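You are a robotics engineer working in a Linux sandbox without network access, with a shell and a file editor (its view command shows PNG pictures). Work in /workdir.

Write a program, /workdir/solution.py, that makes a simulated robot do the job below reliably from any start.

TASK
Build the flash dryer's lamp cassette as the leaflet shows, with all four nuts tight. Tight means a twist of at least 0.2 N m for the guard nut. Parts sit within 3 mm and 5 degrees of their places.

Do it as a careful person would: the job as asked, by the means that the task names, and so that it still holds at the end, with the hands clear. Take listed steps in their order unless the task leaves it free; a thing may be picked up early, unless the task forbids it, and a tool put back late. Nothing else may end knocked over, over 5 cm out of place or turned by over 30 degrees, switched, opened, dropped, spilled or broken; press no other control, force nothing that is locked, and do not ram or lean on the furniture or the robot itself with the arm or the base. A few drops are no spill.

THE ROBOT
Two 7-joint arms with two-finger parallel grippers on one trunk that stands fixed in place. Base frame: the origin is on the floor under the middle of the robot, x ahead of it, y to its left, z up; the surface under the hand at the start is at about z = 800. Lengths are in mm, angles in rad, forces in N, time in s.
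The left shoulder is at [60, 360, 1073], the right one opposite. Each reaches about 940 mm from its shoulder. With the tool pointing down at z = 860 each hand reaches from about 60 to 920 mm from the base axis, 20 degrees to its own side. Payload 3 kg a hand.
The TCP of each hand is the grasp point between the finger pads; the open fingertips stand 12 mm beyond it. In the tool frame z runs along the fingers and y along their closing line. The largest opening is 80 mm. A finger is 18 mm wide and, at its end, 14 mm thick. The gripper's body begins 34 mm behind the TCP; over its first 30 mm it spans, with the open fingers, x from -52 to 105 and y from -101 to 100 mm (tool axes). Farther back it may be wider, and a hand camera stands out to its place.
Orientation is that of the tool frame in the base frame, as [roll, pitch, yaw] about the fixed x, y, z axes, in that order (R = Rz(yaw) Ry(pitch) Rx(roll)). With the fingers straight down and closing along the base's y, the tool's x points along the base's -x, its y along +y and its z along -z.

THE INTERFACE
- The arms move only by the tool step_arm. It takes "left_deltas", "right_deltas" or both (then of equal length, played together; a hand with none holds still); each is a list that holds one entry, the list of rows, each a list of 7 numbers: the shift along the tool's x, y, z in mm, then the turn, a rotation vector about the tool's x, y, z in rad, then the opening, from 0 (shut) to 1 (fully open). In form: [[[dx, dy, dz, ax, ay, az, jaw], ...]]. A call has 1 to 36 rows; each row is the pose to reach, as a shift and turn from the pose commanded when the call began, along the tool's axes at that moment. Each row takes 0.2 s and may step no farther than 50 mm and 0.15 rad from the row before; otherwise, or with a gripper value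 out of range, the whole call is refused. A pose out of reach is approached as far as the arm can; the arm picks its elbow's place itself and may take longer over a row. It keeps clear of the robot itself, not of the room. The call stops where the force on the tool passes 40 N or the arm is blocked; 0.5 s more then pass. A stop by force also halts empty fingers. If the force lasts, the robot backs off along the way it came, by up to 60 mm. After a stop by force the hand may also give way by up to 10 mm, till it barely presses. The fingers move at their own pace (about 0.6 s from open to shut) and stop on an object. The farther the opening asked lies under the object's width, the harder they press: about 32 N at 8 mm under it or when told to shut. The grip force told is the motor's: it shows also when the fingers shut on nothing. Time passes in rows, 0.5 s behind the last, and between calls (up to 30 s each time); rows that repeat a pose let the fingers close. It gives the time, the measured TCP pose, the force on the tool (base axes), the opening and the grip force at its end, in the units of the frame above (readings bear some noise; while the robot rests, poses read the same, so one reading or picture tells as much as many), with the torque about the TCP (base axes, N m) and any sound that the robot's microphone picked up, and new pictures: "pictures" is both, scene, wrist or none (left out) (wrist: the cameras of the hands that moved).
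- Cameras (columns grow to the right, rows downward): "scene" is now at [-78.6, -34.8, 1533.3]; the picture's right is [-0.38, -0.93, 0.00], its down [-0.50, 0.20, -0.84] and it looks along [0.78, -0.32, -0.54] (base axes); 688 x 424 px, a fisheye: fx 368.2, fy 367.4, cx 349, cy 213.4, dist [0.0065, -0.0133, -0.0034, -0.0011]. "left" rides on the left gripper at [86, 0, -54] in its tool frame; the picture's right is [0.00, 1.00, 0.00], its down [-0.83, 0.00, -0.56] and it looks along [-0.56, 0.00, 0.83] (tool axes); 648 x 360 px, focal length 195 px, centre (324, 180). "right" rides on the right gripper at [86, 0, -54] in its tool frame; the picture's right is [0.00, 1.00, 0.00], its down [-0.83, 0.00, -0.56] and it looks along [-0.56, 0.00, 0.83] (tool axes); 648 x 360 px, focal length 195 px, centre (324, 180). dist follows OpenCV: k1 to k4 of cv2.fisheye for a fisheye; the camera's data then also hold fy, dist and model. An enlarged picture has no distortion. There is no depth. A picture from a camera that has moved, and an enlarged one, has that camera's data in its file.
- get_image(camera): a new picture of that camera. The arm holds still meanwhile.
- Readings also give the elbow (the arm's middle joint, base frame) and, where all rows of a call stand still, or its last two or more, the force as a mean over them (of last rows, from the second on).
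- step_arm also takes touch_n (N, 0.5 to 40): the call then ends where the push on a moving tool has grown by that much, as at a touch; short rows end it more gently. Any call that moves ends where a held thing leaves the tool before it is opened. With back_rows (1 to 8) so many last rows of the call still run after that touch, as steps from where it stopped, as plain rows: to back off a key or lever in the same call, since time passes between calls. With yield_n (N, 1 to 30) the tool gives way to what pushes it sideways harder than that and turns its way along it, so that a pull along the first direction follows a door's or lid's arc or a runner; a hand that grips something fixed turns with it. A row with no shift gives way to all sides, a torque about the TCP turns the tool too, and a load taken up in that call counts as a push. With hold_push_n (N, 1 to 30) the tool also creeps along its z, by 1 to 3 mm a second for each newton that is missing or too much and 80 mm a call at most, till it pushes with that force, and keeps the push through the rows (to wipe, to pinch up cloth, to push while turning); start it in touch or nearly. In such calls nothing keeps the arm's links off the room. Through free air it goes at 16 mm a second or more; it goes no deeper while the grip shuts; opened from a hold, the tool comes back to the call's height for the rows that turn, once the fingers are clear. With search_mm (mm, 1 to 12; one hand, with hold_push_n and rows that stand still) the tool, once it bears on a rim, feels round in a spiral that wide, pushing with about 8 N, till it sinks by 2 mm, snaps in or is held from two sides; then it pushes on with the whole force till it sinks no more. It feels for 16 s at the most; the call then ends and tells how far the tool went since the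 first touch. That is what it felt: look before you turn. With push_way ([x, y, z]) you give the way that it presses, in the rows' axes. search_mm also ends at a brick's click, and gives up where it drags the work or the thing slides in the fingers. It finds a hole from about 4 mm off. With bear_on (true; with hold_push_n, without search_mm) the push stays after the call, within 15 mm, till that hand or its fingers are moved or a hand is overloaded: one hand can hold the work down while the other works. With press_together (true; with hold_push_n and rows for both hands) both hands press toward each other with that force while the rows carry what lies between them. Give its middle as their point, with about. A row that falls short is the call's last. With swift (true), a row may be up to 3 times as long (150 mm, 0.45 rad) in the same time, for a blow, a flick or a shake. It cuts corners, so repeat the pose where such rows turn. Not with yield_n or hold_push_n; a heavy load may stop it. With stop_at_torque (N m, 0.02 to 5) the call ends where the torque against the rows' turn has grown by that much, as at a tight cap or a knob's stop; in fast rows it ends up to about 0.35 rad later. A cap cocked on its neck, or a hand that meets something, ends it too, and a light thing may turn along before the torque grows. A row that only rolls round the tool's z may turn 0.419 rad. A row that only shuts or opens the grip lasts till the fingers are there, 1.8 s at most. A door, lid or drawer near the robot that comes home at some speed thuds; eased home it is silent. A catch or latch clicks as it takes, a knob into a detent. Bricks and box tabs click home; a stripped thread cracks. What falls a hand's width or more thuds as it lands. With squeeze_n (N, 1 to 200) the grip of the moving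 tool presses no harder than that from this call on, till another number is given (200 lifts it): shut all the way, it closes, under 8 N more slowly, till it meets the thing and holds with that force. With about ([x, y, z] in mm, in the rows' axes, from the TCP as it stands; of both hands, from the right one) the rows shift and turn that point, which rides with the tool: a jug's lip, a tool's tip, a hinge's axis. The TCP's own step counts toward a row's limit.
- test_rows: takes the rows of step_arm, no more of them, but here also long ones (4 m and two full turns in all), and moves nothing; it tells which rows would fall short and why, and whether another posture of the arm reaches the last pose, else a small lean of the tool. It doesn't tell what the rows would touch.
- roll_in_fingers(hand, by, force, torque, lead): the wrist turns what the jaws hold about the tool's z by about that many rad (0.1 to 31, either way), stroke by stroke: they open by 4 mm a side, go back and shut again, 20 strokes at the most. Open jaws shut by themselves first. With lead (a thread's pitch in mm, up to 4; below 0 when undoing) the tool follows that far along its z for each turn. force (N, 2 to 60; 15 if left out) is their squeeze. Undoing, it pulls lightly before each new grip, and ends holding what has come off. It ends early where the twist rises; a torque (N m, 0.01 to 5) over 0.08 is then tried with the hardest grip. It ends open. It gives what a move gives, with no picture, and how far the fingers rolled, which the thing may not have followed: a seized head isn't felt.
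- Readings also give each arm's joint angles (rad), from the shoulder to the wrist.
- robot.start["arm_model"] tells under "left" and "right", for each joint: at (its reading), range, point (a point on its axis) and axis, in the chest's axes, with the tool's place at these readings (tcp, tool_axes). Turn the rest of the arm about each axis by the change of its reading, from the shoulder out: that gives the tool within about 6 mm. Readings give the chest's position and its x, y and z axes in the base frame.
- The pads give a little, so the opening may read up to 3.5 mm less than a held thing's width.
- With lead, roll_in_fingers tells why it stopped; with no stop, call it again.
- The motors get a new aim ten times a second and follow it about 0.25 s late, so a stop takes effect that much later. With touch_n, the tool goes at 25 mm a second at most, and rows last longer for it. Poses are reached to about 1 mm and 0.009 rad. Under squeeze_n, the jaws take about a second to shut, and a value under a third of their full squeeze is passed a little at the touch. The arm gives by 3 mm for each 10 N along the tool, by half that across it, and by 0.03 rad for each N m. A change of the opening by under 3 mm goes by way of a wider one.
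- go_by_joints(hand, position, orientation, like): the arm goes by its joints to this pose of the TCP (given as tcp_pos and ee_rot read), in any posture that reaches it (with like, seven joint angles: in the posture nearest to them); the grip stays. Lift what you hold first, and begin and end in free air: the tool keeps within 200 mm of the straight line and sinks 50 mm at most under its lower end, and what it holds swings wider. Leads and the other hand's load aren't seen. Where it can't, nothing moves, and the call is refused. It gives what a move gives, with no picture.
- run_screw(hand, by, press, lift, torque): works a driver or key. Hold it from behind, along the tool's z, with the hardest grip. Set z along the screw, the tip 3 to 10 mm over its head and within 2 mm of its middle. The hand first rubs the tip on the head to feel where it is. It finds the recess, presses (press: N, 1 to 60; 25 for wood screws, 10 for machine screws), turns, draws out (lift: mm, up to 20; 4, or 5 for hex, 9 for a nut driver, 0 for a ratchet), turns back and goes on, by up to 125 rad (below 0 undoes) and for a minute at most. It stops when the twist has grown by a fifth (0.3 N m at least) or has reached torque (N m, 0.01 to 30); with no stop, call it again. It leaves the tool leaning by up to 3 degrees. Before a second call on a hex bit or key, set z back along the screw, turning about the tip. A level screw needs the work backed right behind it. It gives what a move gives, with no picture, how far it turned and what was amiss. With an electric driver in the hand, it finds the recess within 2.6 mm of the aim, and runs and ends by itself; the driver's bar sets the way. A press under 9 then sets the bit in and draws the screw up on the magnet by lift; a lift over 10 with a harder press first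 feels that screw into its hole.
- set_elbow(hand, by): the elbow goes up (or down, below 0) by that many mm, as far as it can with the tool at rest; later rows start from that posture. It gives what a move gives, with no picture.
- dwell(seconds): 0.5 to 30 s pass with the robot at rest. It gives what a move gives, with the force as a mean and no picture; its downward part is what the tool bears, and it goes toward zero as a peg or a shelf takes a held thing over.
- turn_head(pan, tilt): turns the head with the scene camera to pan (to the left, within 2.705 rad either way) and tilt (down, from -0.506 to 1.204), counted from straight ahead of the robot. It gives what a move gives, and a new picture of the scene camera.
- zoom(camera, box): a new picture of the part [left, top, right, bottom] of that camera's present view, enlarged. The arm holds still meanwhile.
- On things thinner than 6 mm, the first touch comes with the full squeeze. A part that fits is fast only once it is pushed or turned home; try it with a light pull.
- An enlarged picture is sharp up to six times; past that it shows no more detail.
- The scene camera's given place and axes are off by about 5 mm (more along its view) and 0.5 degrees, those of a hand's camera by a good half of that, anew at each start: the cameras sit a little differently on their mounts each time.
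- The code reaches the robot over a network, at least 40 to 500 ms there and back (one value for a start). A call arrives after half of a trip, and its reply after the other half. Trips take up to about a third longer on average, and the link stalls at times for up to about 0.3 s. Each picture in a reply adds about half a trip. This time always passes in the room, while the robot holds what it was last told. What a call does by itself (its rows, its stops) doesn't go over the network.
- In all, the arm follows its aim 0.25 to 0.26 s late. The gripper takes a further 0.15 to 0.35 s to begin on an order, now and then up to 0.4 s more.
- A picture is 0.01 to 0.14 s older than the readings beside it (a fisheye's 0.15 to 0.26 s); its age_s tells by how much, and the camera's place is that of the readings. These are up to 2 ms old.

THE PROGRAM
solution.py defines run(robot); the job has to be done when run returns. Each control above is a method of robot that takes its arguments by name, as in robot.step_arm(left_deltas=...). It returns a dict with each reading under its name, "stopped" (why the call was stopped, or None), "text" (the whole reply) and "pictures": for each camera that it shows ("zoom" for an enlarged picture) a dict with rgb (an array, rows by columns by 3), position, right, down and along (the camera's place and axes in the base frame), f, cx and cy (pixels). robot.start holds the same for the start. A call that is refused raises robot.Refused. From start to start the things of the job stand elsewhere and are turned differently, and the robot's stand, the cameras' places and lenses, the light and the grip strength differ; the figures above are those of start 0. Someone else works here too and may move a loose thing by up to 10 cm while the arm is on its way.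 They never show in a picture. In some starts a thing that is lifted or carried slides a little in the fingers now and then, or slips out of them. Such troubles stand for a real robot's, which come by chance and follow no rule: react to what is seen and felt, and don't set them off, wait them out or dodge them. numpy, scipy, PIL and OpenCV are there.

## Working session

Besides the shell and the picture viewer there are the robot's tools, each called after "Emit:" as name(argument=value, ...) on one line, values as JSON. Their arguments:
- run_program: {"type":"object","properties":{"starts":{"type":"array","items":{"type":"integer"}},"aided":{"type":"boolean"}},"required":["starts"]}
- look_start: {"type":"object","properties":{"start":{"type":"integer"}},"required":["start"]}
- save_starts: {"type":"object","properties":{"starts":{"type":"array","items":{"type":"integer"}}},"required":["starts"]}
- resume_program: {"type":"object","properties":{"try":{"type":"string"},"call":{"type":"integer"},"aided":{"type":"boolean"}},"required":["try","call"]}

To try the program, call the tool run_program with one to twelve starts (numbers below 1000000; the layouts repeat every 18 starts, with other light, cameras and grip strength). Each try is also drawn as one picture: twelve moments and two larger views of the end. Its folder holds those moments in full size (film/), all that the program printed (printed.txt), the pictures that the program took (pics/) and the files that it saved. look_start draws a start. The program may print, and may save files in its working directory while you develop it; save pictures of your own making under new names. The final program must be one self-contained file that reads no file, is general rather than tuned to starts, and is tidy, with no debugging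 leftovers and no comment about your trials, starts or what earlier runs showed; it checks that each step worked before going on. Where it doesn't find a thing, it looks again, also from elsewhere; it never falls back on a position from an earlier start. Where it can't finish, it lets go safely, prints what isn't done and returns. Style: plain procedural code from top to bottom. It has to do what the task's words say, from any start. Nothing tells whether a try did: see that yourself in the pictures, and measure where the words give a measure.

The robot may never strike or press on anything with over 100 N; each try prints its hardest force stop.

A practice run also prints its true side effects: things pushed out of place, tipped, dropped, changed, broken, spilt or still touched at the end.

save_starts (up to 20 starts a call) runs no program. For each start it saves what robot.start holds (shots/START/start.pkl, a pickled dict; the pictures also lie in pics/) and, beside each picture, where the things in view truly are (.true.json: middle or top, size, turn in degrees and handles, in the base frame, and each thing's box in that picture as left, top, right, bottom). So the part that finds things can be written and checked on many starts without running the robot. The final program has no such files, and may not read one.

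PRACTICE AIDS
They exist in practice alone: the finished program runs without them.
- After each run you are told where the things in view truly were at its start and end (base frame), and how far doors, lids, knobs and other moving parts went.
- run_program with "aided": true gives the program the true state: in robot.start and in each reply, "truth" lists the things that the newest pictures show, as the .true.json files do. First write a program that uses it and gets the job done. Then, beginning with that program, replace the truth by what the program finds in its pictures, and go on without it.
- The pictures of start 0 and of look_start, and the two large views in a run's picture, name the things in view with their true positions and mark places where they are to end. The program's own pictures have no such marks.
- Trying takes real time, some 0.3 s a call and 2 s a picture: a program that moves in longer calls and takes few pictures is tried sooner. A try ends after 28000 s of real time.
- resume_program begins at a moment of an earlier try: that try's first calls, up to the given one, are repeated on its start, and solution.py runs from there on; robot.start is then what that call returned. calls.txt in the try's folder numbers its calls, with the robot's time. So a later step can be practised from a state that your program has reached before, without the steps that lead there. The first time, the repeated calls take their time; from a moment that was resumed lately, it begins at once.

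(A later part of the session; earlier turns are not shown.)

Emit:
run_program(starts=[20007,20008,20009,20010,20011,20012])

```text
start 20007: the program ran to its end; ended at 1443 s after 841 calls; force stops 0; side effects: none; picture: runs/036_start20007/film.png
truly, at the start (base frame, mm): lamp saddle middle [564.0, 296.0, 812.0], turned 158.0 degrees; lamp saddle middle [591.0, 151.0, 824.0], turned -178.0 degrees; lamp saddle middle [499.0, 181.0, 818.0], turned -45.0 degrees; lamp saddle middle [836.0, 154.0, 824.0], turned 86.0 degrees; lamp saddle middle [608.0, 39.0, 824.0], turned -26.0 degrees; lamp saddle middle [667.0, 300.0, 812.0], turned 27.0 degrees; lamp saddle middle [498.0, 279.0, 812.0], turned -140.0 degrees; lamp saddle middle [881.0, 58.0, 812.0], turned -79.0 degrees; quartz lamp middle [716.0, 130.0, 829.0], turned -90.0 degrees; quartz lamp middle [754.0, 130.0, 829.0], turned -90.0 degrees; quartz lamp middle [792.0, 130.0, 829.0], turned -90.0 degrees; quartz lamp middle [821.0, -125.0, 818.0], turned -84.0 degrees; keeper bar middle [547.0, 130.0, 825.0], turned -90.0 degrees; keeper bar middle [547.0, -390.0, 825.0], turned -90.0 degrees; lamp guard middle [745.0, -390.0, 822.0], turned -90.0 degrees; guard nut middle [847.0, -261.0, 820.0], turned 18.0 degrees
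truly, at the end (base frame, mm): lamp saddle middle [619.0, -42.0, 832.0], turned -90.0 degrees; lamp saddle middle [694.0, -43.0, 832.0], turned 90.0 degrees; lamp saddle middle [656.0, -218.0, 832.0], turned 90.0 degrees; lamp saddle middle [732.0, -218.0, 832.0], turned -90.0 degrees; lamp saddle middle [732.0, -43.0, 832.0], turned -90.0 degrees; lamp saddle middle [656.0, -43.0, 832.0], turned 90.0 degrees; lamp saddle middle [694.0, -219.0, 832.0], turned 90.0 degrees; lamp saddle middle [618.0, -218.0, 832.0], turned -90.0 degrees; quartz lamp middle [732.0, -130.0, 838.0], turned -90.0 degrees; quartz lamp middle [656.0, -131.0, 838.0], turned -90.0 degrees; quartz lamp middle [694.0, -132.0, 838.0], turned -90.0 degrees; quartz lamp middle [619.0, -130.0, 838.0], turned -90.0 degrees; keeper bar middle [675.0, -42.0, 849.0], turned -180.0 degrees; keeper bar middle [676.0, -219.0, 849.0], turned 180.0 degrees; lamp guard middle [675.0, -131.0, 864.0], turned -90.0 degrees; guard nut middle [587.0, -218.0, 870.0], turned 51.0 degrees
4 of 4 nuts are tight

start 20008: the program ran to its end; ended at 1277 s after 814 calls; force stops 0; side effects: none; picture: runs/036_start20008/film.png
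truly, at the start (base frame, mm): lamp saddle middle [652.0, 133.0, 824.0], turned -8.0 degrees; lamp saddle middle [832.0, 13.0, 824.0], turned 58.0 degrees; lamp saddle middle [787.0, 337.0, 810.0], turned -89.0 degrees; lamp saddle middle [631.0, 70.0, 824.0], turned -104.0 degrees; lamp saddle middle [499.0, 204.0, 812.0], turned 2.0 degrees; lamp saddle middle [588.0, 228.0, 824.0], turned 178.0 degrees; lamp saddle middle [593.0, 347.0, 812.0], turned -85.0 degrees; lamp saddle middle [684.0, 338.0, 812.0], turned 3.0 degrees; quartz lamp middle [716.0, 180.0, 829.0], turned -90.0 degrees; quartz lamp middle [754.0, 180.0, 829.0], turned -90.0 degrees; quartz lamp middle [792.0, 180.0, 829.0], turned -90.0 degrees; quartz lamp middle [867.0, 266.0, 806.0], turned 91.0 degrees; keeper bar middle [547.0, 180.0, 825.0], turned -90.0 degrees; keeper bar middle [547.0, -340.0, 825.0], turned -90.0 degrees; lamp guard middle [785.0, -345.0, 822.0], turned -177.0 degrees; guard nut middle [518.0, 4.0, 820.0], turned 162.0 degrees
truly, at the end (base frame, mm): lamp saddle middle [732.0, 8.0, 832.0], turned 90.0 degrees; lamp saddle middle [618.0, 8.0, 832.0], turned -90.0 degrees; lamp saddle middle [618.0, -168.0, 832.0], turned -90.0 degrees; lamp saddle middle [656.0, 8.0, 832.0], turned -90.0 degrees; lamp saddle middle [694.0, -168.0, 832.0], turned -90.0 degrees; lamp saddle middle [732.0, -168.0, 832.0], turned 90.0 degrees; lamp saddle middle [694.0, 8.0, 832.0], turned -90.0 degrees; lamp saddle middle [656.0, -168.0, 832.0], turned 90.0 degrees; quartz lamp middle [656.0, -80.0, 838.0], turned -90.0 degrees; quartz lamp middle [694.0, -81.0, 838.0], turned -90.0 degrees; quartz lamp middle [733.0, -81.0, 838.0], turned -90.0 degrees; quartz lamp middle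 [618.0, -79.0, 838.0], turned 90.0 degrees; keeper bar middle [675.0, 8.0, 849.0], turned 0.0 degrees; keeper bar middle [674.0, -168.0, 849.0], turned 180.0 degrees; lamp guard middle [675.0, -80.0, 864.0], turned -90.0 degrees; guard nut middle [763.0, 7.0, 870.0], turned -106.0 degrees
a nut slipped out of the fingers
4 of 4 nuts are tight

start 20009: the program ran to its end; ended at 1205 s after 737 calls; force stops 0; side effects: none; picture: runs/036_start20009/film.png
truly, at the start (base frame, mm): lamp saddle middle [559.0, 407.0, 824.0], turned -174.0 degrees; lamp saddle middle [814.0, 96.0, 824.0], turned 35.0 degrees; lamp saddle middle [892.0, 324.0, 812.0], turned -102.0 degrees; lamp saddle middle [524.0, 116.0, 824.0], turned -122.0 degrees; lamp saddle middle [601.0, 170.0, 824.0], turned 134.0 degrees; lamp saddle middle [669.0, 230.0, 824.0], turned -41.0 degrees; lamp saddle middle [812.0, 51.0, 824.0], turned -88.0 degrees; lamp saddle middle [537.0, -21.0, 824.0], turned -73.0 degrees; quartz lamp middle [716.0, 280.0, 829.0], turned -90.0 degrees; quartz lamp middle [768.0, 456.0, 806.0], turned -1.0 degrees; quartz lamp middle [792.0, 280.0, 829.0], turned -90.0 degrees; quartz lamp middle [830.0, 280.0, 829.0], turned -90.0 degrees; keeper bar middle [547.0, 280.0, 825.0], turned -90.0 degrees; keeper bar middle [547.0, -240.0, 825.0], turned -90.0 degrees; lamp guard middle [797.0, -321.0, 822.0], turned 11.0 degrees; guard nut middle [619.0, -189.0, 820.0], turned 112.0 degrees
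truly, at the end (base frame, mm): lamp saddle middle [695.0, 107.0, 832.0], turned -90.0 degrees; lamp saddle middle [695.0, -69.0, 832.0], turned -90.0 degrees; lamp saddle middle [619.0, -69.0, 832.0], turned 90.0 degrees; lamp saddle middle [733.0, 107.0, 832.0], turned -91.0 degrees; lamp saddle middle [657.0, 107.0, 832.0], turned -90.0 degrees; lamp saddle middle [619.0, 107.0, 832.0], turned 90.0 degrees; lamp saddle middle [657.0, -68.0, 832.0], turned 90.0 degrees; lamp saddle middle [733.0, -69.0, 832.0], turned 90.0 degrees; quartz lamp middle [733.0, 18.0, 838.0], turned -90.0 degrees; quartz lamp middle [619.0, 18.0, 838.0], turned -90.0 degrees; quartz lamp middle [695.0, 19.0, 838.0], turned -90.0 degrees; quartz lamp middle [657.0, 19.0, 838.0], turned -90.0 degrees; keeper bar middle [675.0, -69.0, 849.0], turned 0.0 degrees; keeper bar middle [677.0, 107.0, 849.0], turned 0.0 degrees; lamp guard middle [676.0, 18.0, 864.0], turned 90.0 degrees; guard nut middle [764.0, 107.0, 870.0], turned -145.0 degrees
4 of 4 nuts are tight

start 20010: the program ran to its end; ended at 1863 s after 853 calls; force stops 0; side effects: none; picture: runs/036_start20010/film.png
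truly, at the start (base frame, mm): lamp saddle middle [537.0, 201.0, 812.0], turned 96.0 degrees; lamp saddle middle [903.0, 175.0, 824.0], turned 36.0 degrees; lamp saddle middle [879.0, -16.0, 824.0], turned -93.0 degrees; lamp saddle middle [711.0, 213.0, 824.0], turned -145.0 degrees; lamp saddle middle [837.0, 381.0, 810.0], turned 105.0 degrees; lamp saddle middle [541.0, 301.0, 810.0], turned -161.0 degrees; lamp saddle middle [577.0, 40.0, 824.0], turned -9.0 degrees; lamp saddle middle [638.0, 358.0, 824.0], turned -168.0 degrees; quartz lamp middle [766.0, 230.0, 829.0], turned -90.0 degrees; quartz lamp middle [804.0, 230.0, 829.0], turned -90.0 degrees; quartz lamp middle [842.0, 230.0, 829.0], turned -90.0 degrees; quartz lamp middle [957.0, 309.0, 807.0], turned -60.0 degrees; keeper bar middle [597.0, 230.0, 825.0], turned -90.0 degrees; keeper bar middle [597.0, -290.0, 825.0], turned -90.0 degrees; lamp guard middle [818.0, -321.0, 822.0], turned -88.0 degrees; guard nut middle [621.0, -457.0, 808.0], turned -110.0 degrees
truly, at the end (base frame, mm): lamp saddle middle [743.0, -119.0, 832.0], turned -90.0 degrees; lamp saddle middle [667.0, -118.0, 832.0], turned 90.0 degrees; lamp saddle middle [781.0, -119.0, 832.0], turned -90.0 degrees; lamp saddle middle [745.0, 57.0, 832.0], turned -90.0 degrees; lamp saddle middle [669.0, 58.0, 832.0], turned -90.0 degrees; lamp saddle middle [705.0, -118.0, 832.0], turned -90.0 degrees; lamp saddle middle [707.0, 57.0, 832.0], turned 90.0 degrees; lamp saddle middle [783.0, 57.0, 832.0], turned -90.0 degrees; quartz lamp middle [744.0, -32.0, 838.0], turned -90.0 degrees; quartz lamp middle [706.0, -31.0, 838.0], turned -91.0 degrees; quartz lamp middle [782.0, -32.0, 838.0], turned -91.0 degrees; quartz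 lamp middle [668.0, -31.0, 838.0], turned -90.0 degrees; keeper bar middle [725.0, 57.0, 849.0], turned -1.0 degrees; keeper bar middle [724.0, -119.0, 849.0], turned 179.0 degrees; lamp guard middle [725.0, -31.0, 864.0], turned -91.0 degrees; guard nut middle [638.0, 58.0, 870.0], turned -62.0 degrees
4 of 4 nuts are tight

start 20011: the program ran to its end; ended at 1396 s after 806 calls; force stops 0; side effects: none; picture: runs/036_start20011/film.png
truly, at the start (base frame, mm): lamp saddle middle [606.0, 137.0, 824.0], turned 9.0 degrees; lamp saddle middle [601.0, 392.0, 812.0], turned 26.0 degrees; lamp saddle middle [625.0, 414.0, 812.0], turned -49.0 degrees; lamp saddle middle [872.0, 258.0, 812.0], turned 131.0 degrees; lamp saddle middle [498.0, 293.0, 817.0], turned -71.0 degrees; lamp saddle middle [671.0, 333.0, 824.0], turned 135.0 degrees; lamp saddle middle [527.0, -121.0, 824.0], turned -91.0 degrees; lamp saddle middle [489.0, 75.0, 810.0], turned -155.0 degrees; quartz lamp middle [716.0, 230.0, 829.0], turned -90.0 degrees; quartz lamp middle [754.0, 230.0, 829.0], turned -90.0 degrees; quartz lamp middle [792.0, 230.0, 829.0], turned -90.0 degrees; quartz lamp middle [830.0, 230.0, 829.0], turned -90.0 degrees; keeper bar middle [547.0, 230.0, 825.0], turned -90.0 degrees; keeper bar middle [547.0, -290.0, 825.0], turned -90.0 degrees; lamp guard middle [745.0, -290.0, 822.0], turned -90.0 degrees; guard nut middle [686.0, -430.0, 812.0], turned 131.0 degrees
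truly, at the end (base frame, mm): lamp saddle middle [733.0, 57.0, 832.0], turned 90.0 degrees; lamp saddle middle [618.0, -119.0, 832.0], turned 90.0 degrees; lamp saddle middle [695.0, 58.0, 832.0], turned -90.0 degrees; lamp saddle middle [694.0, -118.0, 832.0], turned 90.0 degrees; lamp saddle middle [732.0, -118.0, 832.0], turned 90.0 degrees; lamp saddle middle [657.0, 58.0, 832.0], turned -90.0 degrees; lamp saddle middle [619.0, 58.0, 832.0], turned 90.0 degrees; lamp saddle middle [656.0, -118.0, 832.0], turned -90.0 degrees; quartz lamp middle [733.0, -31.0, 838.0], turned -90.0 degrees; quartz lamp middle [656.0, -31.0, 838.0], turned -90.0 degrees; quartz lamp middle [618.0, -32.0, 838.0], turned -90.0 degrees; quartz lamp middle [695.0, -31.0, 838.0], turned -90.0 degrees; keeper bar middle [675.0, 57.0, 849.0], turned 0.0 degrees; keeper bar middle [675.0, -119.0, 849.0], turned 0.0 degrees; lamp guard middle [675.0, -31.0, 864.0], turned -90.0 degrees; guard nut middle [763.0, -119.0, 870.0], turned -59.0 degrees
4 of 4 nuts are tight

start 20012: the program ran to its end; ended at 1466 s after 761 calls; force stops 0; side effects: none; picture: runs/036_start20012/film.png
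truly, at the start (base frame, mm): lamp saddle middle [674.0, 272.0, 824.0], turned 70.0 degrees; lamp saddle middle [901.0, 266.0, 812.0], turned 11.0 degrees; lamp saddle middle [680.0, 186.0, 824.0], turned -65.0 degrees; lamp saddle middle [793.0, 271.0, 824.0], turned -67.0 degrees; lamp saddle middle [714.0, 436.0, 810.0], turned -103.0 degrees; lamp saddle middle [536.0, 147.0, 824.0], turned -32.0 degrees; lamp saddle middle [620.0, 369.0, 824.0], turned -141.0 degrees; lamp saddle middle [871.0, 216.0, 812.0], turned -117.0 degrees; quartz lamp middle [716.0, 280.0, 829.0], turned -90.0 degrees; quartz lamp middle [754.0, 280.0, 829.0], turned -90.0 degrees; quartz lamp middle [840.0, 51.0, 818.0], turned -80.0 degrees; quartz lamp middle [830.0, 280.0, 829.0], turned -90.0 degrees; keeper bar middle [547.0, 280.0, 825.0], turned -90.0 degrees; keeper bar middle [547.0, -240.0, 825.0], turned -90.0 degrees; lamp guard middle [736.0, -269.0, 822.0], turned 6.0 degrees; guard nut middle [537.0, -386.0, 808.0], turned -159.0 degrees
truly, at the end (base frame, mm): lamp saddle middle [731.0, 107.0, 832.0], turned 90.0 degrees; lamp saddle middle [655.0, -68.0, 832.0], turned 90.0 degrees; lamp saddle middle [618.0, 108.0, 832.0], turned -90.0 degrees; lamp saddle middle [656.0, 107.0, 832.0], turned -90.0 degrees; lamp saddle middle [617.0, -68.0, 832.0], turned -90.0 degrees; lamp saddle middle [731.0, -69.0, 832.0], turned 90.0 degrees; lamp saddle middle [694.0, 107.0, 832.0], turned -90.0 degrees; lamp saddle middle [693.0, -69.0, 832.0], turned -90.0 degrees; quartz lamp middle [693.0, 18.0, 838.0], turned -90.0 degrees; quartz lamp middle [655.0, 19.0, 838.0], turned -90.0 degrees; quartz lamp middle [617.0, 20.0, 838.0], turned -90.0 degrees; quartz lamp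 middle [731.0, 18.0, 838.0], turned -90.0 degrees; keeper bar middle [673.0, -69.0, 849.0], turned 0.0 degrees; keeper bar middle [674.0, 108.0, 849.0], turned -1.0 degrees; lamp guard middle [674.0, 20.0, 864.0], turned 90.0 degrees; guard nut middle [762.0, -69.0, 870.0], turned -146.0 degrees
4 of 4 nuts are tight
```

```bash
cd /workdir && md5sum solution.py final_v1.py && ls runs | tail -15 && cat runs/036_start20012/printed.txt | tail -20
```

```text
8868039b3e105db610920e73da85e7c6  solution.py
8868039b3e105db610920e73da85e7c6  final_v1.py
034_start14013
034_start8012
034_start9012
035_start20001
035_start20002
035_start20003
035_start20004
035_start20005
035_start20006
036_start20007
036_start20008
036_start20009
036_start20010
036_start20011
036_start20012
4 of 4 nuts are tight
```

View /workdir/runs/036_start20012/film.png

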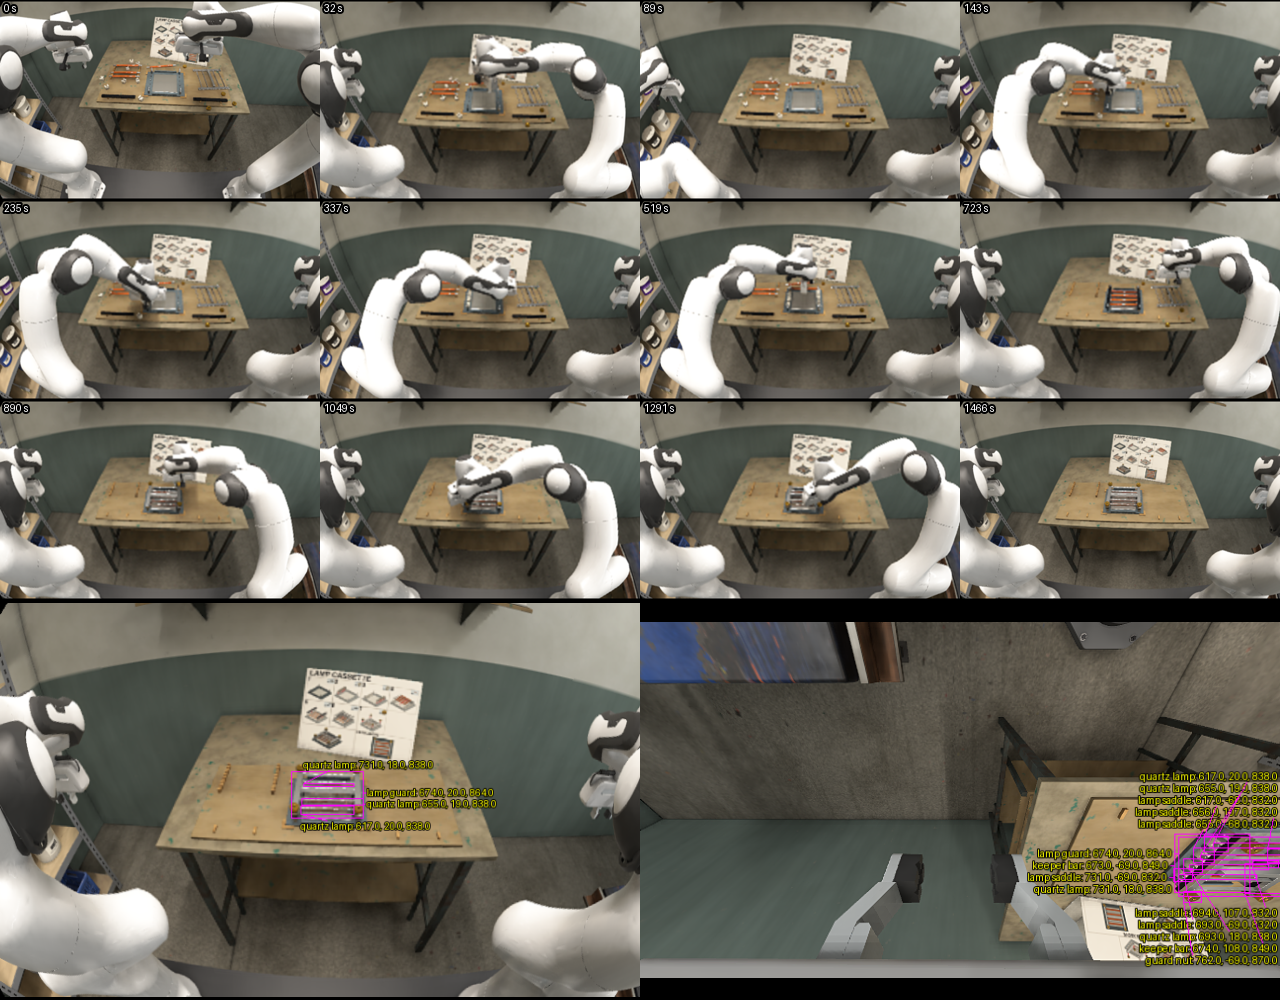

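```bash
cd /workdir && for d in runs/035_* runs/036_*; do echo "== $d"; cat $d/printed.txt; done; python3 -c "import ast;ast.parse(open('solution.py').read());print('parses')"; grep -n "open(\|import " solution.py
```

```text
== runs/035_start20001
4 of 4 nuts are tight
== runs/035_start20002
a nut slipped out of the fingers
a nut slipped out of the fingers
4 of 4 nuts are tight
== runs/035_start20003
4 of 4 nuts are tight
== runs/035_start20004
4 of 4 nuts are tight
== runs/035_start20005
4 of 4 nuts are tight
== runs/035_start20006
4 of 4 nuts are tight
== runs/036_start20007
4 of 4 nuts are tight
== runs/036_start20008
a nut slipped out of the fingers
4 of 4 nuts are tight
== runs/036_start20009
4 of 4 nuts are tight
== runs/036_start20010
4 of 4 nuts are tight
== runs/036_start20011
4 of 4 nuts are tight
== runs/036_start20012
4 of 4 nuts are tight
parses
7:import itertools
9:import cv2
10:import numpy as np
11:from scipy.spatial.transform import Rotation
```

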